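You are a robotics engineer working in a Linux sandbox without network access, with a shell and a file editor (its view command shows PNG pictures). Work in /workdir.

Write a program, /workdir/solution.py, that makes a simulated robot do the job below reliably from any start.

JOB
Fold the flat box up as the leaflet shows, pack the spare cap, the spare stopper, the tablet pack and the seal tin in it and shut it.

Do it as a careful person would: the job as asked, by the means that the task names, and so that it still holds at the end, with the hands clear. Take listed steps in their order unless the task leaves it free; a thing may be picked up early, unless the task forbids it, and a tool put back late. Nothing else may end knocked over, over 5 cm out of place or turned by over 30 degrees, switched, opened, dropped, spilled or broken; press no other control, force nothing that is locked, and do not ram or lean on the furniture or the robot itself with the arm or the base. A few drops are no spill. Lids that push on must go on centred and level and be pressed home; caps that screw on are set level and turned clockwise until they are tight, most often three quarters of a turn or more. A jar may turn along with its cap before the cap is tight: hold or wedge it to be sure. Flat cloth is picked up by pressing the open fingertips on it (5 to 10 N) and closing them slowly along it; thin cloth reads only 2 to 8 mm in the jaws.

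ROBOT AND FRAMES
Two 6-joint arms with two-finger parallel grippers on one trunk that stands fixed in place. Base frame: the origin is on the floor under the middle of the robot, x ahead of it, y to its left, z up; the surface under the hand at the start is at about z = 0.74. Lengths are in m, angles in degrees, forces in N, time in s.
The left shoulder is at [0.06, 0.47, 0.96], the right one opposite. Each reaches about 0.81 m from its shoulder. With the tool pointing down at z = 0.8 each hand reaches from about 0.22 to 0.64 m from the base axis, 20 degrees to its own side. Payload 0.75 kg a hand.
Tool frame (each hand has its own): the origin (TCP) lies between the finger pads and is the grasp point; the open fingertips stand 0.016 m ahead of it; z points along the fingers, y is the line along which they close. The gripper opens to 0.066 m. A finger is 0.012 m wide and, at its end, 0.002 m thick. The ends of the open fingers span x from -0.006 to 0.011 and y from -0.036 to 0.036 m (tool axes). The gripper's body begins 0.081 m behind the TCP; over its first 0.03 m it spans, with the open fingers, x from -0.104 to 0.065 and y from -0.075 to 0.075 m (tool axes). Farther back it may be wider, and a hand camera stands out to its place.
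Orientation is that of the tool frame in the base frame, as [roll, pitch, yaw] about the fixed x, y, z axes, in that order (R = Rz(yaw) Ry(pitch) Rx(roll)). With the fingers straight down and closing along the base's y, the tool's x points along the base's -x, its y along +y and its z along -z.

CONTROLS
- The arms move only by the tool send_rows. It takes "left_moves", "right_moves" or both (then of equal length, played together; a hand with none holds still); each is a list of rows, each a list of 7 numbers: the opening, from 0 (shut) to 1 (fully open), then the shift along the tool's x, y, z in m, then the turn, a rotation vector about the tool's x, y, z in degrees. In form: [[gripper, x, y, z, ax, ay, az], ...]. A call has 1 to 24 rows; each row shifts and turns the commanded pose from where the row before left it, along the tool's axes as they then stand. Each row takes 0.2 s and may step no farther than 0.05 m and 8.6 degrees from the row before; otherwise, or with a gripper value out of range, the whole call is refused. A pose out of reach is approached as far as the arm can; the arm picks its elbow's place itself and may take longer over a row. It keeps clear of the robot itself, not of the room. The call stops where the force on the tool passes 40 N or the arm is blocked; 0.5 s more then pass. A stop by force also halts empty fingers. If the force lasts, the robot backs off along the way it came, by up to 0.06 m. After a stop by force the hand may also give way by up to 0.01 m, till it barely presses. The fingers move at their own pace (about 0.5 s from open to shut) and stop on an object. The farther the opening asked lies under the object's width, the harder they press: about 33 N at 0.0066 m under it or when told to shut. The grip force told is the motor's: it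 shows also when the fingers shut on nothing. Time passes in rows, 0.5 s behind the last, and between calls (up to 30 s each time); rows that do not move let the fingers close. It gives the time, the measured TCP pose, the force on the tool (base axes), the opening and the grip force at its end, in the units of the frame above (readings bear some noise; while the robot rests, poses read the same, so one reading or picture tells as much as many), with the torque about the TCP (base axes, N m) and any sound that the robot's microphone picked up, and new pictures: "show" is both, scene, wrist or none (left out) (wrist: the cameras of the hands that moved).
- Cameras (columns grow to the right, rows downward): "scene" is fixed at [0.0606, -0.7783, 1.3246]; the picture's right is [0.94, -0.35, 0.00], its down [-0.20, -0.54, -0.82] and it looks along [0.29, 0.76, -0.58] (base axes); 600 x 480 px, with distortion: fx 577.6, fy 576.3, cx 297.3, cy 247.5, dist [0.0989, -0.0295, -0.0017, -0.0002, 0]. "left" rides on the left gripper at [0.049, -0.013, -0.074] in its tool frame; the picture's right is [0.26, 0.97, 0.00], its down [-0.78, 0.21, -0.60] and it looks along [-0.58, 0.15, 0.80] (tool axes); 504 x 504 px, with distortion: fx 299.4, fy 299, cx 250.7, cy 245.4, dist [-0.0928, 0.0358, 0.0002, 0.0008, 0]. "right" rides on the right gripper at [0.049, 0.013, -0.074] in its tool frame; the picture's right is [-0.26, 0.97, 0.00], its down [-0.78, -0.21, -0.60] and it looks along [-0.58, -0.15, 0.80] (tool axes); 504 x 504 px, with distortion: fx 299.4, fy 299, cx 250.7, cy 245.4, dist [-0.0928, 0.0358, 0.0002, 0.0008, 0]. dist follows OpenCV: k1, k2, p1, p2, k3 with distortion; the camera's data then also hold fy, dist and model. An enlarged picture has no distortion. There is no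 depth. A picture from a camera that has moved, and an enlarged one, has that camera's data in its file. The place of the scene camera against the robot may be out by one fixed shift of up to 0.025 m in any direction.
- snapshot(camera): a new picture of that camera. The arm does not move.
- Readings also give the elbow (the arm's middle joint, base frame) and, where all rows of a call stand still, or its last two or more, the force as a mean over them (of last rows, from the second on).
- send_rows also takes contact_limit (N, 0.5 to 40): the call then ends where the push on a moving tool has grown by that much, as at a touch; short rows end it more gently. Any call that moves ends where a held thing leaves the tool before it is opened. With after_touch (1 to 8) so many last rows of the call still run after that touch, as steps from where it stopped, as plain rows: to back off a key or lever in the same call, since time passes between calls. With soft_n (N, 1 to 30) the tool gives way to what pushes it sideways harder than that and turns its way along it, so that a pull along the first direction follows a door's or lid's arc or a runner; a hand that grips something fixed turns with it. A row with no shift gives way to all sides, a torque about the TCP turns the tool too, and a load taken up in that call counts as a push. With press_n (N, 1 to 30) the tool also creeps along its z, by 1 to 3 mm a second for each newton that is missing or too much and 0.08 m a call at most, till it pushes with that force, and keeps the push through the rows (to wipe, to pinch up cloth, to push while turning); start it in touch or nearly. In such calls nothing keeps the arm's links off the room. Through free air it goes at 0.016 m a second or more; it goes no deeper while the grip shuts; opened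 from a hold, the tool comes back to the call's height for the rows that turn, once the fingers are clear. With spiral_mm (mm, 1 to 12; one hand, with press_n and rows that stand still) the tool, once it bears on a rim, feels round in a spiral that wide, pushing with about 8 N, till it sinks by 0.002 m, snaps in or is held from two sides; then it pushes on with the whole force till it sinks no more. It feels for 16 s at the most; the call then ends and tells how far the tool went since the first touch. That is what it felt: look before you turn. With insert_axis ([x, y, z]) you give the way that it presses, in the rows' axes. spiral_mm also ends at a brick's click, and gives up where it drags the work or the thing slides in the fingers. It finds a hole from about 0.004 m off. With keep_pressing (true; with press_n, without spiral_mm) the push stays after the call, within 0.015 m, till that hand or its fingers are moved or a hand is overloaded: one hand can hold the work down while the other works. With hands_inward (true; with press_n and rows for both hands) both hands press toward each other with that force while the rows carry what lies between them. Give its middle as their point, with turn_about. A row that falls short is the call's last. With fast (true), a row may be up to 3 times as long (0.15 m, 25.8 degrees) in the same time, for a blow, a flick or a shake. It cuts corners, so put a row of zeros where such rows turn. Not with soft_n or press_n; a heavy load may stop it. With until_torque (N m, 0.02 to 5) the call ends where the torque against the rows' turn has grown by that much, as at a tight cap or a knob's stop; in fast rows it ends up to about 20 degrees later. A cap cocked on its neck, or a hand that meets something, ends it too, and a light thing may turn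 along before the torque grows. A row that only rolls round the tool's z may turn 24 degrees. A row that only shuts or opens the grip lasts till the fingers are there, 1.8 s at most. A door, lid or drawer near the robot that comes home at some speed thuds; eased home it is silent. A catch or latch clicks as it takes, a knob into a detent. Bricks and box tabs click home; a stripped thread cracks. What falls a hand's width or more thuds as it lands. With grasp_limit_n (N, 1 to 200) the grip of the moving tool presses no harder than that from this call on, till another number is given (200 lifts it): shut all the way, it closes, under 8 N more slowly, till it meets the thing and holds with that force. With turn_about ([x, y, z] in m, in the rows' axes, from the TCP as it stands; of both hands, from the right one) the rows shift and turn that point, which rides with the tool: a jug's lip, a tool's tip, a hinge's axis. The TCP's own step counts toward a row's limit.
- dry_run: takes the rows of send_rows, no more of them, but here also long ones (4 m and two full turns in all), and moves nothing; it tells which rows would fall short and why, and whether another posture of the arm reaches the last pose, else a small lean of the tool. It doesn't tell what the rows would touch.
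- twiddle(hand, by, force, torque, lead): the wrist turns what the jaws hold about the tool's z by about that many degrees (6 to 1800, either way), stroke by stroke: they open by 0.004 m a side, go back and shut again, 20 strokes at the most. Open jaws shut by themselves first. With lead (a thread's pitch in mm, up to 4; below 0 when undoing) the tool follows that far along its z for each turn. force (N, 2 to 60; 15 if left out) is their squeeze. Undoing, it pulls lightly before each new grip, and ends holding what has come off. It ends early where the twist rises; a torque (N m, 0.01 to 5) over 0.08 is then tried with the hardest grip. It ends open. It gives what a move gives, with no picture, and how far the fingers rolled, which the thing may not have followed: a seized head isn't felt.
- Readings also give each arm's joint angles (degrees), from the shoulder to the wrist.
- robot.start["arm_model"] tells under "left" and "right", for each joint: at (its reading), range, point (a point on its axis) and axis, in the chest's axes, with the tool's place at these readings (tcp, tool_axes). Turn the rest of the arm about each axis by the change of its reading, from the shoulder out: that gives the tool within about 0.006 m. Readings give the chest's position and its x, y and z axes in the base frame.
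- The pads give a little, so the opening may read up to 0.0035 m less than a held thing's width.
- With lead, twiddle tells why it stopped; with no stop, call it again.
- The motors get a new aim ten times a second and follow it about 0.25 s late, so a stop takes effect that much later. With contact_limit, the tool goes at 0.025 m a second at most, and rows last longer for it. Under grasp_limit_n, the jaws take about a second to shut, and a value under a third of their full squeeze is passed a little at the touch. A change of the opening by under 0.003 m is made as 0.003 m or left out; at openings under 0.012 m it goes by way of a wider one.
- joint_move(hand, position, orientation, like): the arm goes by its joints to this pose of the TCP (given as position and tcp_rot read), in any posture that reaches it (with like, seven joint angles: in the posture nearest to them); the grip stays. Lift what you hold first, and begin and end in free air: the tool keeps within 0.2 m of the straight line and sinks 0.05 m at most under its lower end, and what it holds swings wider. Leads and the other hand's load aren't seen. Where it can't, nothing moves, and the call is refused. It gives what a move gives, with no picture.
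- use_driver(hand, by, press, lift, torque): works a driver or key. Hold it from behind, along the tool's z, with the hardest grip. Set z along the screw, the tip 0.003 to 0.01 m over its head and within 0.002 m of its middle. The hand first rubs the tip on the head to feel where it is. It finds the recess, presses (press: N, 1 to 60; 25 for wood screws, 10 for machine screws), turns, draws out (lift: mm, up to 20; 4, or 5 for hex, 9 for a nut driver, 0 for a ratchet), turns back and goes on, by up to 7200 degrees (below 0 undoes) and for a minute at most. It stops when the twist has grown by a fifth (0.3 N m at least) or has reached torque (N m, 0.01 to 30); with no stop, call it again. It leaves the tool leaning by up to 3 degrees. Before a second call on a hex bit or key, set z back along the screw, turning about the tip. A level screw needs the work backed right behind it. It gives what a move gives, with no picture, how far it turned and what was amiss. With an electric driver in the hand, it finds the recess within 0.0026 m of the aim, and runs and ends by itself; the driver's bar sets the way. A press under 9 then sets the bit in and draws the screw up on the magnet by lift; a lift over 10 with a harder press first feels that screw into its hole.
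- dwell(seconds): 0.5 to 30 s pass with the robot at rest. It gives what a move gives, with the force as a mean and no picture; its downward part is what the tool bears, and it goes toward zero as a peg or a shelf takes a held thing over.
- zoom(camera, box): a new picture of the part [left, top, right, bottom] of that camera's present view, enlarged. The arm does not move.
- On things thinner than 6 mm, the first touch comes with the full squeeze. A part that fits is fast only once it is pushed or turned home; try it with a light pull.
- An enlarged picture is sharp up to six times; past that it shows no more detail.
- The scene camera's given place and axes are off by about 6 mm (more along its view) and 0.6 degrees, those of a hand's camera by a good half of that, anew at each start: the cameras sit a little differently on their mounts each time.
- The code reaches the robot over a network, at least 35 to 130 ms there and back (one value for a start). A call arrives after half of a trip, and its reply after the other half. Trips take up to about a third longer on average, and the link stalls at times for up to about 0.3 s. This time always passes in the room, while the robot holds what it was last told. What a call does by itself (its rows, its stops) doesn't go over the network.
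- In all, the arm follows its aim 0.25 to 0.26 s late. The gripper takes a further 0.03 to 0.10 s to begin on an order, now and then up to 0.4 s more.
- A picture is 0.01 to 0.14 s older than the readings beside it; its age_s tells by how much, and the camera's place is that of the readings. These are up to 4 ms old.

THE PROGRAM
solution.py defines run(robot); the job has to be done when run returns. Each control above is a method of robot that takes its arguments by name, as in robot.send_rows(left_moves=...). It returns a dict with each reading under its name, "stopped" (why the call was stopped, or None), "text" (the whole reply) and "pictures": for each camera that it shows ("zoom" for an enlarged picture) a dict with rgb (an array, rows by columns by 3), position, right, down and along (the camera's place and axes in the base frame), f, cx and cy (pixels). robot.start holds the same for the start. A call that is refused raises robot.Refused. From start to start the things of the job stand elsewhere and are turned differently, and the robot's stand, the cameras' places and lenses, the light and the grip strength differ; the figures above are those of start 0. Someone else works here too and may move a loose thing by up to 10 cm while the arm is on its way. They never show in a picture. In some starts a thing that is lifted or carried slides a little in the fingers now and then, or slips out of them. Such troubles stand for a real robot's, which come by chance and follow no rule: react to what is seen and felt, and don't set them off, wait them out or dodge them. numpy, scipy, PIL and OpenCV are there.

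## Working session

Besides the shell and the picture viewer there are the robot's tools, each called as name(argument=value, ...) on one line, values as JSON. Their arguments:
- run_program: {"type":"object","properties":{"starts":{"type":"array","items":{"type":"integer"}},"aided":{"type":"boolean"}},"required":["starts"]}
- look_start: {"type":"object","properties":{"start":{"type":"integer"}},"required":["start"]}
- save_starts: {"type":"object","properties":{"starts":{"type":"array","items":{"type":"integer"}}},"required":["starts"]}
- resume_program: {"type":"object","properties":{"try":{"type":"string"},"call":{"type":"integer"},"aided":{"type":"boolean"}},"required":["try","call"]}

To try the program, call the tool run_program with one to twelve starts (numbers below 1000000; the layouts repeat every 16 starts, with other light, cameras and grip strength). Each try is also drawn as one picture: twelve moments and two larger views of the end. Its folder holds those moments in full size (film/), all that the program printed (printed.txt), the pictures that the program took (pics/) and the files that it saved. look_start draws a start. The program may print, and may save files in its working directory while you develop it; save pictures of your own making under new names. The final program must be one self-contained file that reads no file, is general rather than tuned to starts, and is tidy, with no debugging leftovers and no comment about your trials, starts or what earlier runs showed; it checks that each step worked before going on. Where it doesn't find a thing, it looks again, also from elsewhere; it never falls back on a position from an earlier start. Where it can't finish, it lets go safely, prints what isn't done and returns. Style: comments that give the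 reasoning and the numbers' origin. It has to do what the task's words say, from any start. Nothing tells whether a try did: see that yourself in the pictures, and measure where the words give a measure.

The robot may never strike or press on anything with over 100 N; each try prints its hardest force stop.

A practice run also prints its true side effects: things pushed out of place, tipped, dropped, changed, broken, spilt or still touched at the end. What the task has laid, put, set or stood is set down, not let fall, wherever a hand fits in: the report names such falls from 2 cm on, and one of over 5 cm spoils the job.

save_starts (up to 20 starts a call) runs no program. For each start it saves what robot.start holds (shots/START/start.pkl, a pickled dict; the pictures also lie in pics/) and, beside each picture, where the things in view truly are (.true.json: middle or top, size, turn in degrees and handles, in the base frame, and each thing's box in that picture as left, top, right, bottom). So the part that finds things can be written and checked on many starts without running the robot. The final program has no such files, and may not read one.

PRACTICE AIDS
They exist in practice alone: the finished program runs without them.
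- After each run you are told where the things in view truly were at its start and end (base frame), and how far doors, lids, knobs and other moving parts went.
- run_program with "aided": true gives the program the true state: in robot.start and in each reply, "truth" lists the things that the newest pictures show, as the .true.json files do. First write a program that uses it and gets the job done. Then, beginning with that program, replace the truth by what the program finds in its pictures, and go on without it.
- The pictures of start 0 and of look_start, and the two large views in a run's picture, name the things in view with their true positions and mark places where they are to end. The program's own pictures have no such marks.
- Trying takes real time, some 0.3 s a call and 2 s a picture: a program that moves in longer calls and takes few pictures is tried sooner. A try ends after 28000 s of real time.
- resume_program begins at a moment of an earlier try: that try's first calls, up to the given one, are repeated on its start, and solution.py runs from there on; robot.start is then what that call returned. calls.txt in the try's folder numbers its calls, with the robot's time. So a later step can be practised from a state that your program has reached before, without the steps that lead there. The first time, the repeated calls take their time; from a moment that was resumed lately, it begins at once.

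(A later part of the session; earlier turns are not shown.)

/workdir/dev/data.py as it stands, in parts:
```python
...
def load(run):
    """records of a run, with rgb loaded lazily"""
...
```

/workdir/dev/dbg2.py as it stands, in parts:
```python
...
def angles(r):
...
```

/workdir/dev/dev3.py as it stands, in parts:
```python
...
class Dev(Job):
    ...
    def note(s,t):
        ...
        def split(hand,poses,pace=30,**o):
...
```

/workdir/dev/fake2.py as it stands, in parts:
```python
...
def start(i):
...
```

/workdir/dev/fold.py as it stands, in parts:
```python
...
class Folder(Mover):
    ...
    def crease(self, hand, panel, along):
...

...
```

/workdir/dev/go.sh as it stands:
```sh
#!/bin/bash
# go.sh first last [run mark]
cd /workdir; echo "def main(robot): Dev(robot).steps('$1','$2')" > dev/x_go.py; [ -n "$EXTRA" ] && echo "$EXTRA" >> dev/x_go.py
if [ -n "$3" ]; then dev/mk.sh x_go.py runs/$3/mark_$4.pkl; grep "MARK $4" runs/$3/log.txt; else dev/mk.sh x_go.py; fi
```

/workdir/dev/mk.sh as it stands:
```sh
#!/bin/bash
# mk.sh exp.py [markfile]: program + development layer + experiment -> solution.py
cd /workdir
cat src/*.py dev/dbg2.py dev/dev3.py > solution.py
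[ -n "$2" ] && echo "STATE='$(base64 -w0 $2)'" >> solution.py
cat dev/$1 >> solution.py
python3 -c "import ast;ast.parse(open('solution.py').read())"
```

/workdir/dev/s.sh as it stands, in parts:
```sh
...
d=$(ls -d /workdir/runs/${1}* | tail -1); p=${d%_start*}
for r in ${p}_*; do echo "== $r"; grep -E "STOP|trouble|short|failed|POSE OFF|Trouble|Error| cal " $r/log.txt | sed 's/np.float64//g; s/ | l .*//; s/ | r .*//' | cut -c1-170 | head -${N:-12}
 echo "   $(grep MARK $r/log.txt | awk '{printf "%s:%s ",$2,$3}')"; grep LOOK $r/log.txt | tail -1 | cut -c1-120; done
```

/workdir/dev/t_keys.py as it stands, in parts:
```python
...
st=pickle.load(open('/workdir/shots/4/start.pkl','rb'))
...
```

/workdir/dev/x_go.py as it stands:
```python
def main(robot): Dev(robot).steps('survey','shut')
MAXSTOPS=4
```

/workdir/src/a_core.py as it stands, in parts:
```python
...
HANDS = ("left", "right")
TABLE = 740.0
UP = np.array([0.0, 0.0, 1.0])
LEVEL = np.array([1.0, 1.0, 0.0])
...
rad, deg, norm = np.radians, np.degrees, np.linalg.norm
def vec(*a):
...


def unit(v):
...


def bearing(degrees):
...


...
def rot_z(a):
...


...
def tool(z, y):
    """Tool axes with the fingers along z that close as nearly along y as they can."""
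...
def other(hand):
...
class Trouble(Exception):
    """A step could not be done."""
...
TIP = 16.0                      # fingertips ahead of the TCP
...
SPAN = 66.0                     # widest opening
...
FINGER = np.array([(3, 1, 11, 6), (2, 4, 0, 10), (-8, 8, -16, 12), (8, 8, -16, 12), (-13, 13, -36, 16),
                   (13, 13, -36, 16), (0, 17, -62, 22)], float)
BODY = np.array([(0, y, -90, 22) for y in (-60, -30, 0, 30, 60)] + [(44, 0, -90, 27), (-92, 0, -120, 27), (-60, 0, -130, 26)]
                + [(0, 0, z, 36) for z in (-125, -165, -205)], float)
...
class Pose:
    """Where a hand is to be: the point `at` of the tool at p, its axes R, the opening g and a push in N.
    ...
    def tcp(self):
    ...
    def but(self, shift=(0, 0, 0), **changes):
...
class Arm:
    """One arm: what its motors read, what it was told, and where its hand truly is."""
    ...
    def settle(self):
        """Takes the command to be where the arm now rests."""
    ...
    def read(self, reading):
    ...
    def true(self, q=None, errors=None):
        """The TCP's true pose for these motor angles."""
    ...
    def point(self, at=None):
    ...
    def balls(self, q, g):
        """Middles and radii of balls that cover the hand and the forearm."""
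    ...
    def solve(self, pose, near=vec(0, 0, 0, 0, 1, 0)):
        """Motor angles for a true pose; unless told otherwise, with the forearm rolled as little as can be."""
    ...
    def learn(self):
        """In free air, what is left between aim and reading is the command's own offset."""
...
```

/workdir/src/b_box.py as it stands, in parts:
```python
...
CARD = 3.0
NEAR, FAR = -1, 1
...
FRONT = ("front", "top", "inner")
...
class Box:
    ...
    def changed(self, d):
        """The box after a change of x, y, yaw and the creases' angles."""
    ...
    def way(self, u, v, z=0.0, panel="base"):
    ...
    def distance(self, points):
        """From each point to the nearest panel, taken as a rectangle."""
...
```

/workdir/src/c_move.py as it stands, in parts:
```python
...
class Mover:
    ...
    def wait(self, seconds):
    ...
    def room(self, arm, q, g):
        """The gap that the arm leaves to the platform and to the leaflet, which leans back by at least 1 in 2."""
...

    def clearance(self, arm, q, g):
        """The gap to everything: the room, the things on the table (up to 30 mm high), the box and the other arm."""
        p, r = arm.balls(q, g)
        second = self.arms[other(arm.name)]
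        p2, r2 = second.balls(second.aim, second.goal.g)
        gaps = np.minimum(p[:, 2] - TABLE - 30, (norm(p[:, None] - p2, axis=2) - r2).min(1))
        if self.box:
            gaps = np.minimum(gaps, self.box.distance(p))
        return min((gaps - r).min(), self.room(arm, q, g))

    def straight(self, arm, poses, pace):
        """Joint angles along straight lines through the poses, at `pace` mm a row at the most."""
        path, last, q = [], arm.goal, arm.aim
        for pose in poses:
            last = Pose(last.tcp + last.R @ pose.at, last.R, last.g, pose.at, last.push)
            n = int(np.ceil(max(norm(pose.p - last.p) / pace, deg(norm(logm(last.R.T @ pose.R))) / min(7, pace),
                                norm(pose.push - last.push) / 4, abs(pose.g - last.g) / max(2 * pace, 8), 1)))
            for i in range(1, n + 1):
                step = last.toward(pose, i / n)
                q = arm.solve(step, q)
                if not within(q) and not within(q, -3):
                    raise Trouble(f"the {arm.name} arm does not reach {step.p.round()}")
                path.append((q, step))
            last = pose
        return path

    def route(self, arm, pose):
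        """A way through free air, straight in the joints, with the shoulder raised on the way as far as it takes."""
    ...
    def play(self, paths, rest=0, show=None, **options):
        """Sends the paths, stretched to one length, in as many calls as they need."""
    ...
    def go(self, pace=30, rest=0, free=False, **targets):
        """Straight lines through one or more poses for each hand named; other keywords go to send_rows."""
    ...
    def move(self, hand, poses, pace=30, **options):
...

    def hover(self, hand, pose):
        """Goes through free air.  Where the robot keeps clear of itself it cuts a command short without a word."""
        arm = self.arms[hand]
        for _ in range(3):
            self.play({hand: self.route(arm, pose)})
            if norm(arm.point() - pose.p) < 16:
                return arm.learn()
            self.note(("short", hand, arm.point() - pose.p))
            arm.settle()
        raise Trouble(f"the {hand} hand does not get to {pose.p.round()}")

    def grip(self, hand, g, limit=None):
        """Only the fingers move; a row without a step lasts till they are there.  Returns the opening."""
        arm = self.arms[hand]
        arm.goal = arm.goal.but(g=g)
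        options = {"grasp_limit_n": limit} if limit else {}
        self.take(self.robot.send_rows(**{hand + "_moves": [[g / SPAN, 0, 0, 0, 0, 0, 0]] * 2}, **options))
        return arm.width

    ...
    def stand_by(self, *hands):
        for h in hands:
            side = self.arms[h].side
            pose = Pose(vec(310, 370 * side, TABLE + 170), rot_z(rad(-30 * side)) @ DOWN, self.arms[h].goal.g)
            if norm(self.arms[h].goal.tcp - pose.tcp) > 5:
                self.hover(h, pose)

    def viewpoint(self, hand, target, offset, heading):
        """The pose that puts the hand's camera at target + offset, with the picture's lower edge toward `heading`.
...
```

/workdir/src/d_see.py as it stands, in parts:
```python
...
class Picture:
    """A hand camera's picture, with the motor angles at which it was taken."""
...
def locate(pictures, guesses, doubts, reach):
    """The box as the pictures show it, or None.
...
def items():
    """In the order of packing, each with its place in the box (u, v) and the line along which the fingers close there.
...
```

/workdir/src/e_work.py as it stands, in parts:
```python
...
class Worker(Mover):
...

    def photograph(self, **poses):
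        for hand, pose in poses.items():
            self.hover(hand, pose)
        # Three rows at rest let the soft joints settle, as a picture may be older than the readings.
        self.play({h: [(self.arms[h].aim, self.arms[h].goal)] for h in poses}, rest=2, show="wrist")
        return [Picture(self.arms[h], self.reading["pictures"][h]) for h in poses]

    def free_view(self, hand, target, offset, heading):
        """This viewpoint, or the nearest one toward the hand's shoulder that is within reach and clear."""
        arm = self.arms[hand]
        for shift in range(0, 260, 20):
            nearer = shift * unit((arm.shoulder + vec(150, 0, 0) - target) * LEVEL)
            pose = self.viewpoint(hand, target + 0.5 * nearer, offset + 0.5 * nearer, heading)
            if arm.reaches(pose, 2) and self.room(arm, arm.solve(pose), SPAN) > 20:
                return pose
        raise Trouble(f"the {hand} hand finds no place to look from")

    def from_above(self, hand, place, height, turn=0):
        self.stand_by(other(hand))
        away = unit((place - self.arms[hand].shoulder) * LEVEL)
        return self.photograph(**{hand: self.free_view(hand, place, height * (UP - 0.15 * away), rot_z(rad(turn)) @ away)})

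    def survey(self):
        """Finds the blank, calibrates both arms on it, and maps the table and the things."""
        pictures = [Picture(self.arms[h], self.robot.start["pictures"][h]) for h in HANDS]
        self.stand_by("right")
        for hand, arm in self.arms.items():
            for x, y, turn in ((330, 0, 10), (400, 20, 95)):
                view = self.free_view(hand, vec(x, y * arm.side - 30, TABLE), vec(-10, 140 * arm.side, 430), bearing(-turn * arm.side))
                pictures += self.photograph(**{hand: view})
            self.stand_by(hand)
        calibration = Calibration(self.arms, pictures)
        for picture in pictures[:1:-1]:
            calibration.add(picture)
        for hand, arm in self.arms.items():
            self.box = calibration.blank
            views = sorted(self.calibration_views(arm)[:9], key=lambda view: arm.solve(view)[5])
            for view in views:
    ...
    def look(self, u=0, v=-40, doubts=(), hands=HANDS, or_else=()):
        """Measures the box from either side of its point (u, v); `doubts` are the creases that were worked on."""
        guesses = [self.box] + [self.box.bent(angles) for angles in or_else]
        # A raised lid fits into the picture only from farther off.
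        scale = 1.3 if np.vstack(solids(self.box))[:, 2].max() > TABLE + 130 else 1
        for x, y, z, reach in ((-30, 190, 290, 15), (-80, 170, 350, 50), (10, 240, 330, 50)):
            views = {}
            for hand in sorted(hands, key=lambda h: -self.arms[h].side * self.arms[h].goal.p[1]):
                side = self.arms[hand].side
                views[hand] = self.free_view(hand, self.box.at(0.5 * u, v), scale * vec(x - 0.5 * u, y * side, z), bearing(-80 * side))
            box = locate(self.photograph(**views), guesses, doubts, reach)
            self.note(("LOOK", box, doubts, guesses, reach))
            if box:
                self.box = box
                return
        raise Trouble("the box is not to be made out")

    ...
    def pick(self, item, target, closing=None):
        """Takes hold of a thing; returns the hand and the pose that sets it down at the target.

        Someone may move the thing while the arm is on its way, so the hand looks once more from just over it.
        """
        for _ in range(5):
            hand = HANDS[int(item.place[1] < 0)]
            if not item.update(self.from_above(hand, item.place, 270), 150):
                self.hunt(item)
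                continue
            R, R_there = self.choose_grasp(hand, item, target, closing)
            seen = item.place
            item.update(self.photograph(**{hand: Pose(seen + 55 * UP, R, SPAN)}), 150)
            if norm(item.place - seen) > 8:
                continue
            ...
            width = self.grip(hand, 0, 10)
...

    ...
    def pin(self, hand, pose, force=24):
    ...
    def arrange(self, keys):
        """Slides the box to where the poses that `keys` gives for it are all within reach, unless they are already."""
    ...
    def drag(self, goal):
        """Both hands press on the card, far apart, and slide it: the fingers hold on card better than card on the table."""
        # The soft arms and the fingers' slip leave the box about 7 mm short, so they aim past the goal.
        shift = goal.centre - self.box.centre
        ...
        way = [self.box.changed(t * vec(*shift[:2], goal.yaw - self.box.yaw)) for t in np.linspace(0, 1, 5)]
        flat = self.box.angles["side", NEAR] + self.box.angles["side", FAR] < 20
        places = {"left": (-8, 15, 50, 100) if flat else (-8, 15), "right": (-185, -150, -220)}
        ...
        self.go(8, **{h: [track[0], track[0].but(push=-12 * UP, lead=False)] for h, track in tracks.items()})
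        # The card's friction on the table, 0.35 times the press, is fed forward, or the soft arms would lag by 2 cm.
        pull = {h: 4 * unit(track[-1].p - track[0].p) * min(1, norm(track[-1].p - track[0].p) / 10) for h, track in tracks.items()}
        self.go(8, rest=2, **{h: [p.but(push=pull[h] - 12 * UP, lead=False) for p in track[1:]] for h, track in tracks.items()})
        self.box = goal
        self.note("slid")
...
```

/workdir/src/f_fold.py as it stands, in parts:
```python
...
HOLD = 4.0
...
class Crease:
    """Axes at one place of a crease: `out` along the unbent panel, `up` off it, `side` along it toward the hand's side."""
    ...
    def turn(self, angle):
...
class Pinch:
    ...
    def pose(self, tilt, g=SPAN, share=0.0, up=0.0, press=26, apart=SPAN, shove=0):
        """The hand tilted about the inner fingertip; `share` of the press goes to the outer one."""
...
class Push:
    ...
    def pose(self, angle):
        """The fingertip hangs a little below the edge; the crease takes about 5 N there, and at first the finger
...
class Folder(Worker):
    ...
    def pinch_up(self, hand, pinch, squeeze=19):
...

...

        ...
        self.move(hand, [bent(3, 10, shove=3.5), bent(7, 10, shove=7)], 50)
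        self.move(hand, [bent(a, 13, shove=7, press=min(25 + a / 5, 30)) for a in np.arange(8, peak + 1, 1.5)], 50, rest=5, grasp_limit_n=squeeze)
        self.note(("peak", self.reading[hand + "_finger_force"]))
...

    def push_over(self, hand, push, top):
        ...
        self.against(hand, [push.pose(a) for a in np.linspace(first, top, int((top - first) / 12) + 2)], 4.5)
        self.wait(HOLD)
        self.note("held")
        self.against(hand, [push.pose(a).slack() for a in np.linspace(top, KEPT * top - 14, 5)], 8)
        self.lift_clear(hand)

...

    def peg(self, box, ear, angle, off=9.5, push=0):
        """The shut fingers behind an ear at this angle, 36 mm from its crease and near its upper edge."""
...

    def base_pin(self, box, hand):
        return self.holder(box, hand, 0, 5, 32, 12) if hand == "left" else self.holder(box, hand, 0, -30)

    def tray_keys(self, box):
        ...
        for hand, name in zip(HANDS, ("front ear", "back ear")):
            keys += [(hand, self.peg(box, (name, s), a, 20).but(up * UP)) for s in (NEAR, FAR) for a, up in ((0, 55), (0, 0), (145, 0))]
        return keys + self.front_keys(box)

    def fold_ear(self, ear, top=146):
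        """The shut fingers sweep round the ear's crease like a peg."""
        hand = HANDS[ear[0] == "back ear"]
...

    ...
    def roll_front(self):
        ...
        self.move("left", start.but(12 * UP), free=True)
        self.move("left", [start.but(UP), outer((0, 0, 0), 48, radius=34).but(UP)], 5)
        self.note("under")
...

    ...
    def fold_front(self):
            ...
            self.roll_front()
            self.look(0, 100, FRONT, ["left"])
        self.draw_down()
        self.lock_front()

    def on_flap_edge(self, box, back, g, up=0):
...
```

```bash
cd /workdir; f(){ sed 's/np.float64//g' runs/067_start$1/log.txt | awk -v a=$2 -v b=$3 '($1+0>=a && $1+0<=b)' | cut -c1-180; }; f 10 260 274; f 10 330 480 | grep -E "begun|held|LOOK.*E" ; echo; f 10 540 800 | grep -v "slid\|arrange"
```

```text
260 LOOK [449.6  30.4] -3.5 
266 begun | sideF=97 frontEF=16 | d 0,1 -0 | l 87,106,36 e 1,1,-3 F 18,-7,-6 w0 r -0,-29,7 e -0,1,1 F -2,-1,18 w31
268 held | sideF=89 frontEF=10 | d 0,-0 -1 | l 96,76,48 e 24,30,6 F -9,13,6 w0 r -0,-30,7 e -0,-0,1 F 1,-2,19 w31
274 LOOK [430.9  24.5] 1.8 frontEF=6
274 ('arrange', -5, 11, array([448.,  28.]), -2) | sideF=78 frontEF=5 | d -2,2 -0 | 
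361 begun | sideF=93 frontEF=42 | d -0,2 -0 | l 79,102,37 e -2,-0,-3 F 13,-8,-5 w0 r -0,-29,7 e -0,1,1 F -0,1,19 w30
363 held | sideF=74 frontEF=146 | d -0,2 -0 | l 74,48,44 e 2,2,2 F -7,7,2 w0 r -0,-29,7 e -0,1,1 F 0,-0,19 w30
369 LOOK [444.4  26.6] 2.7 frontEF=84
418 begun | sideN=91 backEN=15 | d -0,1 -0 | l 1,4,5 e 1,-1,-1 F 4,-3,15 w11 r -91,-105,39 e -0,0,-1 F -7,-8,2 w0
420 held | sideN=74 backEN=153 | d -0,1 -0 | l 0,4,5 e 0,-1,-1 F 2,-3,14 w11 r -80,-45,44 e -3,1,-1 F -2,-5,3 w0
425 LOOK [444.5  32.5] 0.9 backEN=89
471 begun | sideF=92 backEF=18 | d -0,2 -0 | l 1,4,5 e 1,-1,-1 F -1,0,15 w11 r 89,-105,38 e -1,1,-2 F 16,11,-5 w0
473 held | sideF=71 backEF=148 | d -0,2 -0 | l 1,4,5 e 1,-1,-1 F -0,-0,15 w11 r 76,-47,45 e 1,-0,2 F -11,-11,2 w0
479 LOOK [444.  33.] 0.5 backEF=85

541 LOOK [467.5  50.2] 3.6 top=86(92) inner=93(87)
552 LOOK [408.6  56.2] 2.1 top=86(92) inner=93(87)
558 ('squeezed', (-2.7), 0, array([4.4, 1.3]), 11.8) |  | d 1,0 0 | r 70,-199,4 e 3,-1,0 F 9,4,28 w58
560 ('peak', 20.0) | wingF=30 | d 1,0 0 | r 65,-199,4 e -0,-1,1 F 14,4,33 w55
565 LOOK [405.7  55.6] 1.7 top=86(92) inner=93(87) wingF=11
571 edge | wingF=12 | d 0,1 -0 | l -10,-139,4 e -0,1,-1 F -7,2,23 w32 r 120,-198,2 e -2,-0,-2 F 11,1,-4 w66
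574 held | wingF=172 | d 0,1 -0 | l -10,-140,4 e -0,0,-1 F -2,1,24 w32 r 62,-198,8 e -2,-0,-1 F -1,-1,13 w65
580 LOOK [405.5  56. ] 1.6 top=86(92) inner=93(87) wingF=100
590 LOOK [454.4 109.8] 5.3 top=86(92) inner=93(87)
596 ('squeezed', (-2.3), 0, array([3.5, 0.8]), 12.3) |  | d 0,1 -1 | r -69,-199,3 e -2,-1,0 F -4,-7,25 w59
598 ('peak', 18.8) | wingN=31 | d 0,1 -1 | r -63,-199,4 e 1,-1,1 F -11,-4,33 w56
603 LOOK [455.7 112.6] 5.2 top=86(92) inner=93(87) wingN=12
611 edge | wingN=12 | d -0,2 -1 | l 9,-139,4 e -1,1,-1 F 12,-9,22 w30 r -122,-199,5 e 1,-1,0 F -10,-4,6 w66
614 held | wingN=172 | d -0,2 -1 | l 9,-139,4 e -1,1,-1 F 0,1,24 w30 r -64,-196,8 e -0,2,-1 F -4,-3,7 w66
622 LOOK [454.6 115. ] 5.0 top=86(92) inner=93(87) wingN=108(100)
629 ('squeezed', (-1.8), 1, array([3.2, 0.5]), 12.9) | wingN=100 | d 1,-1 -1 | r -1,-237,3 e -1,-2,0 F -8,-7,26 w60
631 ('peak', 18.9) | flap=30 | d 1,-0 -1 | r -0,-231,3 e -0,-0,0 F 3,-5,33 w58
636 LOOK [455.1 117.7] 5.2 top=86(92) inner=93(87) flap=11 wingN=108(100)
643 edge | flap=12 | d 1,0 0 | l 1,-167,5 e 1,1,-1 F 8,-5,22 w29 r 0,-288,2 e 0,3,0 F -7,-12,4 w37
645 held | flap=110 | d 1,0 0 | l 1,-167,5 e 1,1,-1 F 0,2,23 w29 r 2,-248,27 e 2,4,1 F -6,-9,3 w36
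651 LOOK [454.6 116.5] 5.2 top=86(92) inner=93(87) flap=64(62) wingN=108(100)
662 LOOK [406.4  47. ] 2.0 top=86(92) inner=93(87) wingN=108(100)
670 lifted | back=30 lid=12 flap=70 | d -1,1 -0 | l -1,-5,4 e -1,-0,-1 F -0,-1,11 w29 r 0,-204,137 e 0,3,-1 F -6,-7,-3 w2
676 LOOK [404.4  46.6] 1.5 top=86(92) inner=93(87) back=12 lid=0 wingN=108(100)
684 held | back=91 flap=62 | d 2,1 0 | l -0,-5,5 e -0,0,-1 F -4,5,16 w31
690 LOOK [405.2  47.6] 1.6 top=86(92) inner=93(87) back=43 lid=1 wingN=108(100)
697 ('tablet pack', 'gripped', 41.0, array([1.7, 0.2])) | back=44 lid=0 | d 1,-0 -0 | r 47,-484,5 e -1,0,-2 F -0,0,5 w41
718 ('seal tin', 'gripped', 48.6, array([0.3, 1.2])) | backEN=85 | d 1,-1 -0 | r 139,-636,6 e -0,0,-1 F 0,-1,4 w49
734 ('spare cap', 'gripped', 48.6, array([1.5, 0.7])) |  | d 1,-1 -0 | l 79,381,5 e 2,-2,-2 F -1,1,4 w49
748 ('spare stopper', 'gripped', 37.8, array([-0.4,  0.4])) |  | d 1,-1 -0 | l -24,387,4 e -2,-1,-3 F 1,-0,4 w38
761 LOOK [404.3  45.9] 1.7 top=86(92) inner=93(87) back=44 lid=0 backEN=91(85) wingN=108(100)
765 holding |  | d 2,-1 -0 | l -41,69,32 e 2,-2,-1 F 2,-3,6 w9
768 up | lid=9 | d 2,-1 -0 | l -41,69,32 e 2,-2,-1 F 2,-2,6 w9
769 44 | back=91 lid=44 | d 2,-1 -0 | l -41,69,32 e 2,-2,-1 F 1,-2,6 w9 r 6,9,133 e 6,-3,2 F -8,-9,1 w64
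770 46 | lid=47 backEN=90 backEF=90 | d 2,-0 -0 | l -41,69,32 e 2,-1,-1 F 1,-1,6 w9 r 0,-37,82 e 0,-0,-2 F 0,-0,4 w64
773 left off |  | d 2,-0 -0 | l -39,199,95 e 4,-2,2 F 3,-7,-4 w18 r 0,-38,82 e 0,-1,-3 F 1,1,5 w64
774 67 | lid=67 | d 3,2 1 | l -39,199,95 e 4,-1,2 F 2,-6,-4 w18 r 2,-30,64 e 2,-2,-1 F -7,-8,4 w54
777 LOOK [407.6  45. ] 2.3 lid=69 wingN=108(100) backEF=84(90)
779 near |  | d -1,3 0 | l 1,76,84 e 1,-0,0 F -5,3,3 w35 r -2,-28,64 e 2,-1,-2 F -3,-4,4 w54
780 touch | lid=69 flap=69 | d -1,3 0 | l 1,72,78 e 1,1,0 F -5,5,4 w35 r -2,-28,63 e 2,-1,-2 F -2,-3,2 w54
781 half | lid=71 flap=89 | d -1,2 0 | l 0,66,72 e 0,-0,-0 F -5,7,5 w35 r -1,-26,63 e -1,2,-0 F -7,-11,5 w54
782 clamped | flap=103 | d 0,2 0 | l -1,62,66 e -1,-0,-1 F -4,12,5 w35 r -0,-25,62 e -0,3,0 F -10,-19,2 w55
783 down | lid=79 flap=107 | d 0,2 0 | l -2,62,48 e -2,-0,-3 F -1,9,-7 w28 r 1,-22,55 e 1,3,0 F -9,-19,2 w55
784 in | back=86 lid=85 flap=90 | d -1,4 0 | l 1,75,54 e 1,-1,-0 F 5,-4,-7 w28 r -1,-23,54 e -1,2,0 F -7,-7,5 w54
787 pressed | back=88 lid=95 flap=85 | d -1,3 0 | l 1,110,90 e 1,-0,0 F 3,-3,-6 w28 r -1,-24,44 e -1,-0,-2 F -6,-8,11 w52
793 LOOK [406.8  48.7] 2.7 back=89 lid=91(95) flap=85 wingN=108(99) backEF=84(89)
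```

View /workdir/runs/067_start0/film.png

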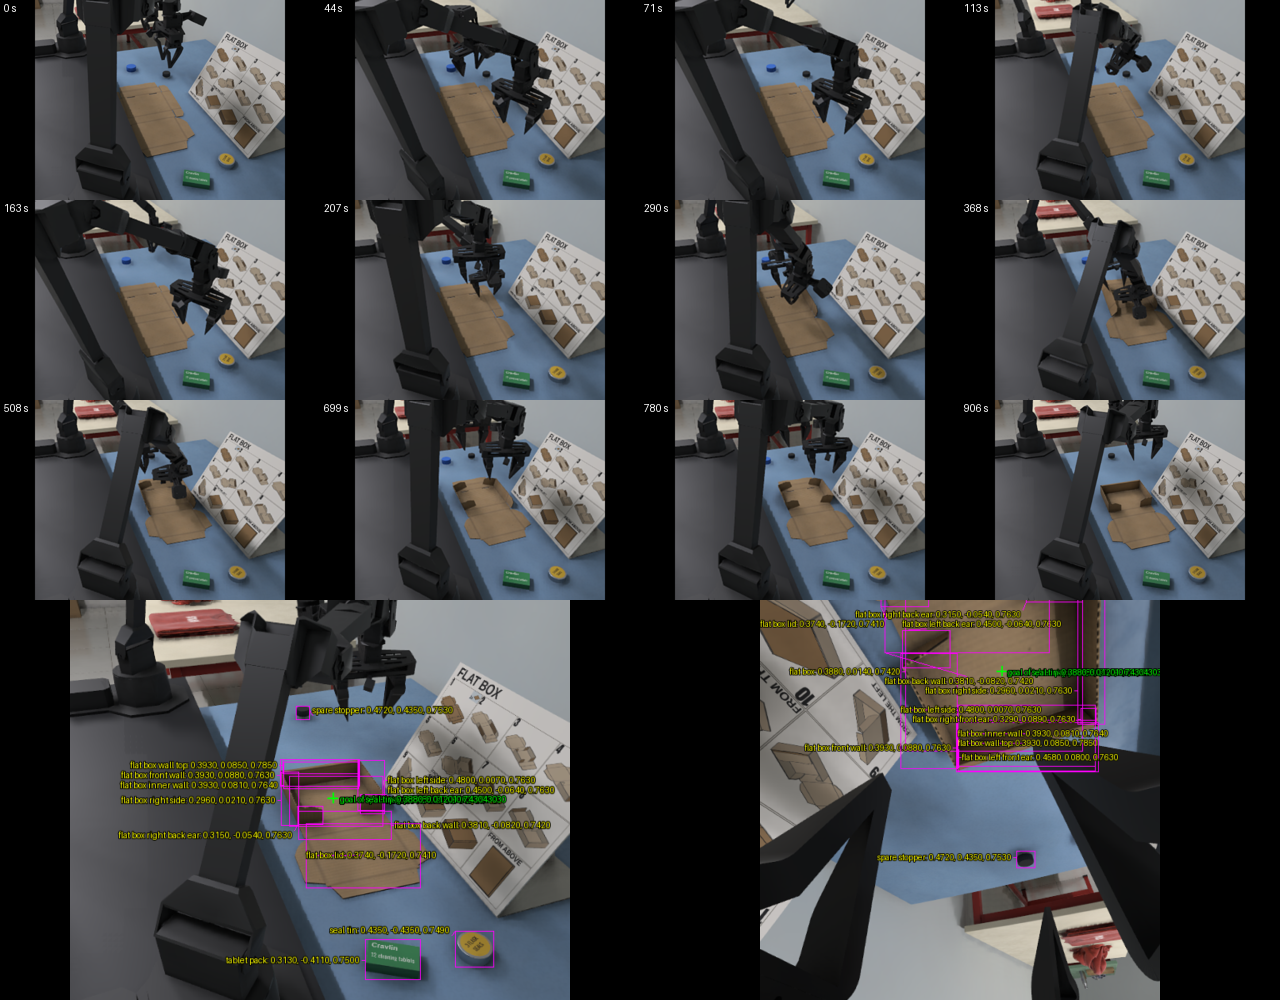

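```bash
cd /workdir/dev; python3 - <<'E'
from data import *
for run,ns in (('067_start0',(352,353,354)),('067_start3',(436,437,438)),('067_start7',(332,333,334,335,336))):
    rec=load(run); n,st=pickle.load(open(f'../runs/{run}/mark_survey.pkl','rb')); arms={h:Arm(h,rec[0]) for h in HANDS}
    for h in HANDS: arms[h].errors=st['arms'][h]['errors']
    for n in ns:
        if n>=len(rec): continue
        for a in arms.values(): a.read(rec[n])
        out=[]
        for cal in (1,0):
            B=[]
            for a in arms.values():
                e=a.errors; a.errors=e*cal; B.append(a.balls(a.q,a.width)); a.errors=e
            (p,r),(p2,r2)=B; D=norm(p[:,None]-p2,axis=2)-r2-r[:,None]; i,k=np.unravel_index(D.argmin(),D.shape); out+=[round(D.min()),int(i),int(k)]
        print(run,n,out,*[(a.true()[0].round(),deg(a.q).round()) for a in arms.values()],rec[n]['left_contact_force'],rec[n]['right_contact_force'])
print(len(FINGER)*2,BODY)
E
```

```text
067_start0 352 [72, 20, 20, 86, 20, 20] (array([387., 248., 965.]), array([-28.,   5., 102., -15.,  66.,  54.])) (array([390., -20., 969.]), array([ 52.,  36.,  54.,   6.,  79., -33.])) [8.0, -3.6, 0.8] [11.6, 14.6, 2.3]
067_start0 353 [-4, 20, 20, 11, 20, 20] (array([407., 146., 966.]), array([-39.,  18.,  83., -12.,  70.,  33.])) (array([418., -44., 971.]), array([ 48.,  36.,  54.,   6.,  79., -33.])) [-4.5, 23.4, -0.3] [11.0, -2.6, 0.3]
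067_start0 354 [-3, 20, 20, 5, 20, 20] (array([386., 128., 980.]), array([-42.,  16.,  84., -12.,  70.,  32.])) (array([422., -52., 972.]), array([ 47.,  35.,  55.,   5.,  80., -36.])) [8.7, -7.1, 1.0] [6.9, 6.7, 2.7]
067_start3 436 [73, 20, 20, 73, 20, 20] (array([400., 252., 967.]), array([-29.,   7., 100., -11.,  65.,  49.])) (array([399., -18., 965.]), array([ 52.,  40.,  48.,   4.,  82., -32.])) [1.9, -1.4, -1.5] [0.4, 0.0, -5.6]
067_start3 437 [-5, 20, 20, -1, 20, 20] (array([428., 149., 965.]), array([-38.,  22.,  78.,  -8.,  71.,  32.])) (array([426., -42., 967.]), array([ 48.,  40.,  48.,   4.,  83., -32.])) [-6.5, 21.3, -2.0] [0.8, -11.6, -3.9]
067_start3 438 [-6, 20, 20, -2, 20, 20] (array([430., 146., 964.]), array([-39.,  23.,  77.,  -8.,  71.,  31.])) (array([429., -45., 967.]), array([ 48.,  40.,  48.,   4.,  83., -32.])) [-3.6, 24.3, 1.0] [1.1, -13.5, -4.0]
067_start7 332 [30, 24, 9, 26, 24, 9] (array([398., 124., 772.]), array([-51.,  56.,  58.,  14.,  89., 124.])) (array([391., -38., 963.]), array([ 50.,  34.,  58.,   9.,  78., -33.])) [9.3, -11.3, -1.4] [-8.4, -9.2, -3.6]
067_start7 333 [30, 24, 9, 26, 24, 9] (array([398., 125., 773.]), array([-51.,  56.,  58.,  14.,  89., 124.])) (array([391., -37., 963.]), array([ 50.,  34.,  58.,   9.,  78., -33.])) [-3.6, 6.2, 3.5] [-3.4, -2.7, -0.7]
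067_start7 334 [-2, 24, 20, 9, 24, 20] (array([397., 125., 853.]), array([-51.,  49.,  56.,  14.,  99., 126.])) (array([391., -37., 963.]), array([ 50.,  34.,  58.,   9.,  78., -33.])) [0.5, -1.4, -5.3] [-2.4, -2.7, -0.6]
067_start7 335 [-3, 24, 20, 9, 24, 20] (array([397., 125., 854.]), array([-51.,  49.,  56.,  14.,  99., 126.])) (array([391., -37., 963.]), array([ 50.,  34.,  58.,   9.,  78., -33.])) [1.0, -0.9, -4.8] [-2.1, -2.1, -0.4]
067_start7 336 [1, 24, 20, 13, 24, 20] (array([397., 125., 855.]), array([-51.,  49.,  56.,  14.,  99., 126.])) (array([391., -38., 967.]), array([ 50.,  34.,  57.,   9.,  79., -33.])) [1.8, -1.0, -4.5] [-4.8, -6.0, -5.0]
14 [[   0.  -60.  -90.   22.]
 [   0.  -30.  -90.   22.]
 [   0.    0.  -90.   22.]
 [   0.   30.  -90.   22.]
 [   0.   60.  -90.   22.]
 [  44.    0.  -90.   27.]
 [ -92.    0. -120.   27.]
 [ -60.    0. -130.   26.]
 [   0.    0. -125.   36.]
 [   0.    0. -165.   36.]
 [   0.    0. -205.   36.]]
```

```bash
cd /workdir/dev; cat > t_gap.py <<'E'
from data import *
for d in sorted(glob.glob('../runs/'+sys.argv[1])):
    run=d.split('/')[-1]; rec=load(run); n,st=pickle.load(open(sorted(glob.glob(d+'/mark_*.pkl'))[0],'rb')); arms={h:Arm(h,{**rec[0],'pictures':{h:dict(position=[0,0,0],right=[1,0,0],down=[0,1,0],along=[0,0,1]) for h in HANDS}}) for h in HANDS}
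    for h in HANDS: arms[h].errors=st['arms'][h]['errors']
    out=[]
    for n,r in enumerate(rec):
        for a in arms.values(): a.read(r)
        (p,r1),(p2,r2)=[a.balls(a.q,a.width) for a in arms.values()]; g=(norm(p[:,None]-p2,axis=2)-r2-r1[:,None]).min()
        if g<int(sys.argv[2]): out.append(f"{n}:{g:.0f}({arms['left'].point((0,0,TIP))[2]-740:.0f},{arms['right'].point((0,0,TIP))[2]-740:.0f})")
    print(run,' '.join(out))
E
python3 t_gap.py '067_start1*' 22; cat t_keys.py | head -30
```

```text
067_start10 275:12(98,210) 276:2(87,210) 311:11(97,204) 312:3(85,204) 371:20(85,215) 535:14(89,84) 539:-4(209,210)
"""margins of the last keys over box places"""
from data import *
st=pickle.load(open('/workdir/shots/4/start.pkl','rb'))
class R: start=st
j=Dev(R()); j.restore(open('/workdir/runs/053_start4/mark_flap.pkl','rb').read())
for a in j.arms.values(): a.errors=a.errors*0
A=j.box.bent(LATCHED).bent({'flap':62}).angles
for y in (-20,10,40,70):
    print(y,[ (lambda M:f"{M.min():.0f}@{M.argmin()}")(np.array([j.margin(h,p) for h,p in j.last_keys(Box((x,y),0,A))])) for x in (340,370,400,430,460)])
b=Box((400,10),0,A)
for i,(h,p) in enumerate(j.last_keys(b)): print(i,h,b.local(p.p),deg(j.arms[h].solve(p)).round(),round(j.margin(h,p)))
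arm=j.arms['left']; q=arm.solve(j.on_front(b,10)); P,r=arm.balls(q,10)
for lid in (30,36,44,48,52):
    B=b.bent({'back':91,'lid':lid}); k=P[:,2]>TABLE+62; print(lid,(B.distance(P)-r)[k].min().round())
```

```bash
cd /workdir; python3 - <<'E'
def sub(p,a,b,n=1):
    s=open(p).read(); assert s.count(a)>=1,(p,a); open(p,'w').write(s.replace(a,b,n))
def between(p,a,b,new):
    s=open(p).read(); i=s.index(a); k=s.index(b,i); open(p,'w').write(s[:i]+new+s[k:])
between('src/c_move.py','    def clearance(self','    def straight(','''    def apart(self, arm, q, g):
        """The gap to the other arm."""
        second = self.arms[other(arm.name)]
        (p, r), (p2, r2) = arm.balls(q, g), second.balls(second.aim, second.goal.g)
        return (norm(p[:, None] - p2, axis=2) - r2 - r[:, None]).min()

    def clearance(self, arm, q, g):
        """The gap to everything: the things on the table (up to 30 mm high), the box, the room and the other arm."""
        p, r = arm.balls(q, g)
        gaps = np.minimum(p[:, 2] - TABLE - 30, self.box.distance(p) if self.box else np.inf)
        return min((gaps - r).min(), self.room(arm, q, g), self.apart(arm, q, g))

''')
between('src/c_move.py','    def hover(self','    def grip(','''    def travel(self, hand, pose):
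        """Goes through free air.  Where the robot keeps clear of itself it cuts a command short without a word."""
        arm = self.arms[hand]
        if self.apart(arm, arm.solve(pose), pose.g) < 0:
            raise Trouble(f"the {other(hand)} hand is in the way")
        for _ in range(3):
            self.play({hand: self.route(arm, pose)})
            if norm(arm.point() - pose.p) < 16:
                return arm.learn()
            self.note(("short", hand, arm.point() - pose.p))
            arm.settle()
        raise Trouble(f"the {hand} hand does not get to {pose.p.round()}")

    def hover(self, hand, pose):
        """Travels to a pose.  If the other hand only waits in the air nearby, it first makes room: more for work than
        for a look."""
        arm, needed = self.arms[hand], 40 if pose.tcp[2] > TABLE + 180 else 150
        if self.arms[other(hand)].goal.tcp[2] > TABLE + 170 and self.apart(arm, arm.solve(pose), pose.g) < needed:
            self.stand_by(other(hand))
        self.travel(hand, pose)

''')
sub('src/c_move.py','''                self.hover(h, pose)

    def viewpoint''','''                self.travel(h, pose)

    def viewpoint''')
between('src/e_work.py','    def photograph(self','    def free_view(','''    def photograph(self, hand, pose):
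        arm = self.arms[hand]
        self.hover(hand, pose)
        # Three rows at rest let the soft joints settle, as a picture may be older than the readings.
        self.play({hand: [(arm.aim, arm.goal)]}, rest=2, show="wrist")
        return [Picture(arm, self.reading["pictures"][hand])]

''')
sub('src/e_work.py','self.photograph(**{hand: self.free_view(hand, place, height * (UP - 0.15 * away), rot_z(rad(turn)) @ away)})','self.photograph(hand, self.free_view(hand, place, height * (UP - 0.15 * away), rot_z(rad(turn)) @ away))')
sub('src/e_work.py','self.photograph(**{hand: view})','self.photograph(hand, view)',5)
sub('src/e_work.py','self.photograph(**{hand: Pose(seen + 55 * UP, R, SPAN)})','self.photograph(hand, Pose(seen + 55 * UP, R, SPAN))')
between('src/e_work.py','            views = {}\n','            self.note(("LOOK"','''            pictures = []
            for hand in sorted(hands, key=lambda h: -self.arms[h].side * self.arms[h].goal.p[1]):
                side = self.arms[hand].side
                offset = scale * vec(x - 0.5 * u, y * side, z)
                pictures += self.photograph(hand, self.free_view(hand, self.box.at(0.5 * u, v), offset, bearing(-80 * side)))
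            box = locate(pictures, guesses, doubts, reach)
''')
# closed-loop drag
between('src/e_work.py','        # The soft arms and the fingers\' slip','        flat = self.box','''        way = [self.box.changed(t * vec(*(goal.centre - self.box.centre)[:2], goal.yaw - self.box.yaw)) for t in np.linspace(0, 1, 5)]
''')
between('src/e_work.py','        # The card\'s friction on the table, 0.35','        self.box = goal','''        landed = {h: self.arms[h].point() - track[0].p for h, track in tracks.items()}
        # The card's friction on the table, 0.35 times the press, is fed forward; what the soft arms still lag is added.
        pull = {h: 4 * unit(track[-1].p - track[0].p) * min(1, norm(track[-1].p - track[0].p) / 10) for h, track in tracks.items()}
        self.go(8, rest=2, **{h: [p.but(push=pull[h] - 12 * UP, lead=False) for p in track[1:]] for h, track in tracks.items()})
        for _ in range(4):
            lag = {h: (track[-1].p + landed[h] - self.arms[h].point()) * LEVEL for h, track in tracks.items()}
            if max(map(norm, lag.values())) < 3:
                break
            self.go(8, rest=2, **{h: self.arms[h].goal.but(np.clip(lag[h], -8, 8)) for h in HANDS})
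''')
# peg
between('src/f_fold.py','    def peg(self','    def base_pin(','''    def peg(self, box, ear, angle, off=0, push=0):
        """The outer fingertip behind an ear at this angle, 40 mm from its crease.

        The hand leans so that only the tip touches, low down: pushed higher up, the side tips inward and the ear jams on
        the flat wall under it.
        """
        hand, s = HANDS[ear[0] == "back ear"], ear[1]
        side, c, a = self.arms[hand].side, Crease(box, hand, ear, s * 108), rad(angle)
        z = -box.way(s * np.interp(angle, (50, 146), (0.07, -0.15)), 0.33 * side, 1)
        R, g = tool(z, np.cross(z, box.way(0, side))), np.interp(angle, (0, 50), (SPAN, 36))
        # The fingertip is 12 mm wide and 2 mm thick.
        off += CARD / 2 + 6 * abs(np.sin(a)) + 2 * max(-np.cos(a), 0)
        at = (0, np.sign(R[:, 1] @ box.way(s, 0)) * g / 2, TIP)
        return Pose(c.origin + c.turn(angle) @ (40 * c.out - off * c.up), R, g, at, push * c.turn(angle) @ c.up)

''')
sub('src/f_fold.py','self.peg(box, (name, s), a, 20).but(up * UP)) for s in (NEAR, FAR) for a, up in ((0, 55), (0, 0), (145, 0))]','self.peg(box, (name, s), a, 14).but(up * UP)) for s in (NEAR, FAR) for a, up in ((0, 60), (0, 0), (145, 0))]')
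between('src/f_fold.py','        """The shut fingers sweep round','        self.wait(HOLD)\n        self.note("held")\n        self.move(hand, [peg(a)','''        """A finger sweeps round the ear's crease like a peg."""
        hand = HANDS[ear[0] == "back ear"]
        self.arrange(self.tray_keys)
        first, peg = self.box.angles[ear], lambda *a, **k: self.peg(self.box, ear, *a, **k)
        self.pin(other(hand), self.base_pin(self.box, other(hand)), 18)
        self.hover(hand, peg(first, 14).but(60 * UP))
        self.move(hand, peg(first, 14), 15, free=True)
        self.move(hand, [peg(first + a, push=2.5) for a in (0, 12, 24, 36)], 7)
        self.note("begun")
        self.move(hand, [peg(a, push=2.5) for a in np.linspace(first + 36, top, 9)], 7)
''')
sub('src/f_fold.py','press=min(25 + a / 5, 30)','press=min(25 + a / 5, 28)')
sub('src/f_fold.py','[start.but(UP), outer((0, 0, 0), 48, radius=34).but(UP)]','[start.but(3.5 * UP), outer((0, 0, 0), 48, radius=34).but(3.5 * UP)]')
sub('src/f_fold.py','''            self.look(0, 100, FRONT, ["left"])
''','''            self.look(0, 100, FRONT, ["left"])
            if self.box.angles["front"] < 30:
                raise Trouble("the finger missed the front wall")
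''')
E
sed -n '/def drag/,$p' src/e_work.py | head -12; dev/go.sh ears front 067_start10 sides
```

```text
    def drag(self, goal):
        """Both hands press on the card, far apart, and slide it: the fingers hold on card better than card on the table."""
        way = [self.box.changed(t * vec(*(goal.centre - self.box.centre)[:2], goal.yaw - self.box.yaw)) for t in np.linspace(0, 1, 5)]
        flat = self.box.angles["side", NEAR] + self.box.angles["side", FAR] < 20
        places = {"left": (-8, 15, 50, 100) if flat else (-8, 15), "right": (-185, -150, -220)}
        tracks = {}
        for hand in HANDS:
            options = []
            for u, v, lean in product((0, 30, -30, 60) if flat else (0, 30, -30), places[hand], (20, 35)):
                R = self.holder(HOME, hand, u, v, lean).R
                track = [self.holder(box, hand, u, v, lean).but(R=R) for box in way]
                spare = min(self.margin(hand, pose) for pose in (track[0], track[-1], track[0].but(80 * UP)))
MARK sides 221
```

resume_program(try="067_start10", call=221, aided=true)

```text
start 10: the program ran to its end; ended at 972 s after 181 calls; force stops 0; side effects: none; picture: runs/068_start10/film.png
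truly, at the start (base frame, m): flat box middle [0.482, 0.003, 0.741], turned 179.0 degrees; spare cap middle [0.469, 0.332, 0.752], turned -46.0 degrees; flat box inside top [0.482, 0.002, 0.743], turned 179.0 degrees; spare stopper middle [0.555, 0.281, 0.753], turned -69.0 degrees; tablet pack middle [0.461, -0.352, 0.75], turned -155.0 degrees; seal tin middle [0.664, -0.297, 0.749], turned -140.0 degrees; flat box right front ear middle [0.371, 0.104, 0.741], turned to -0.0 degrees (shut 90.0, open 0.0); flat box right side middle [0.369, 0.006, 0.741], turned to 0.0 degrees (shut 90.0, open 0.0); flat box right lid wing middle [0.375, -0.183, 0.741], turned to 0.0 degrees (shut 90.0, open 0.0); flat box right back ear middle [0.367, -0.089, 0.741], turned to 0.0 degrees (shut 90.0, open 0.0); flat box front wall middle [0.484, 0.099, 0.741], turned to -0.0 degrees (shut 90.0, open 0.0); flat box wall top middle [0.485, 0.124, 0.741], turned to -0.0 degrees (shut 90.0, open 0.0); flat box inner wall middle [0.485, 0.148, 0.741], turned to 0.0 degrees (shut 90.0, open 0.0); flat box lid middle [0.478, -0.183, 0.741], turned to 0.0 degrees (shut 90.0, open 0.0); flat box back wall middle [0.48, -0.092, 0.741], turned to -0.0 degrees (shut 90.0, open 0.0); flat box lid flap middle [0.476, -0.269, 0.741], turned to 0.0 degrees (shut 90.0, open 0.0)
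truly, at the end (base frame, m): flat box middle [0.456, 0.037, 0.742], turned -178.0 degrees; spare cap middle [0.472, 0.425, 0.752], turned -45.0 degrees; flat box inside top [0.456, 0.035, 0.743], turned -178.0 degrees; spare stopper middle [0.374, 0.428, 0.753], turned -54.0 degrees; tablet pack middle [0.459, -0.442, 0.75], turned -166.0 degrees; seal tin middle [0.543, -0.532, 0.749], turned -155.0 degrees; flat box wall top middle [0.454, 0.108, 0.785], turned to 89.9 degrees (shut 90.0, open 0.0); flat box front wall middle [0.454, 0.111, 0.763], turned to 89.3 degrees (shut 90.0, open 0.0); flat box inner wall middle [0.455, 0.104, 0.763], turned to 89.1 degrees (shut 90.0, open 0.0); flat box left front ear middle [0.519, 0.11, 0.763], turned to 89.5 degrees (shut 90.0, open 0.0); flat box lid middle [0.461, -0.149, 0.741], turned to 0.0 degrees (shut 90.0, open 0.0); flat box right back ear middle [0.391, -0.035, 0.763], turned to 90.8 degrees (shut 90.0, open 0.0); flat box back wall middle [0.459, -0.059, 0.742], turned to -0.0 degrees (shut 90.0, open 0.0); flat box left back ear middle [0.526, -0.034, 0.763], turned to 85.0 degrees (shut 90.0, open 0.0); flat box left side middle [0.548, 0.04, 0.763], turned to 89.2 degrees (shut 90.0, open 0.0); flat box right side middle [0.365, 0.035, 0.763], turned to 89.2 degrees (shut 90.0, open 0.0)
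truly, parts that move: flat box right front ear turns from 90 (shut) to 0 (open) degrees: -0 at the start, -1.3 to 153.1 on the way, 89.5 at the end; flat box right side turns from 90 (shut) to 0 (open) degrees: 0 at the start, 0 to 134.9 on the way, 89.2 at the end; flat box right lid wing turns from 90 (shut) to 0 (open) degrees: 0 at the start, 0 to 0.1 on the way, 0.1 at the end; flat box right back ear turns from 90 (shut) to 0 (open) degrees: 0 at the start, -1.3 to 157.1 on the way, 90.8 at the end; flat box front wall turns from 90 (shut) to 0 (open) degrees: -0 at the start, -0.1 to 90.6 on the way, 89.3 at the end; flat box wall top turns from 90 (shut) to 0 (open) degrees: -0 at the start, -0 to 89.9 on the way, 89.9 at the end; flat box inner wall turns from 90 (shut) to 0 (open) degrees: 0 at the start, 0 to 110.1 on the way, 89.1 at the end; flat box lid turns from 90 (shut) to 0 (open) degrees: 0 at the start, 0 to 0 on the way, 0 at the end
```

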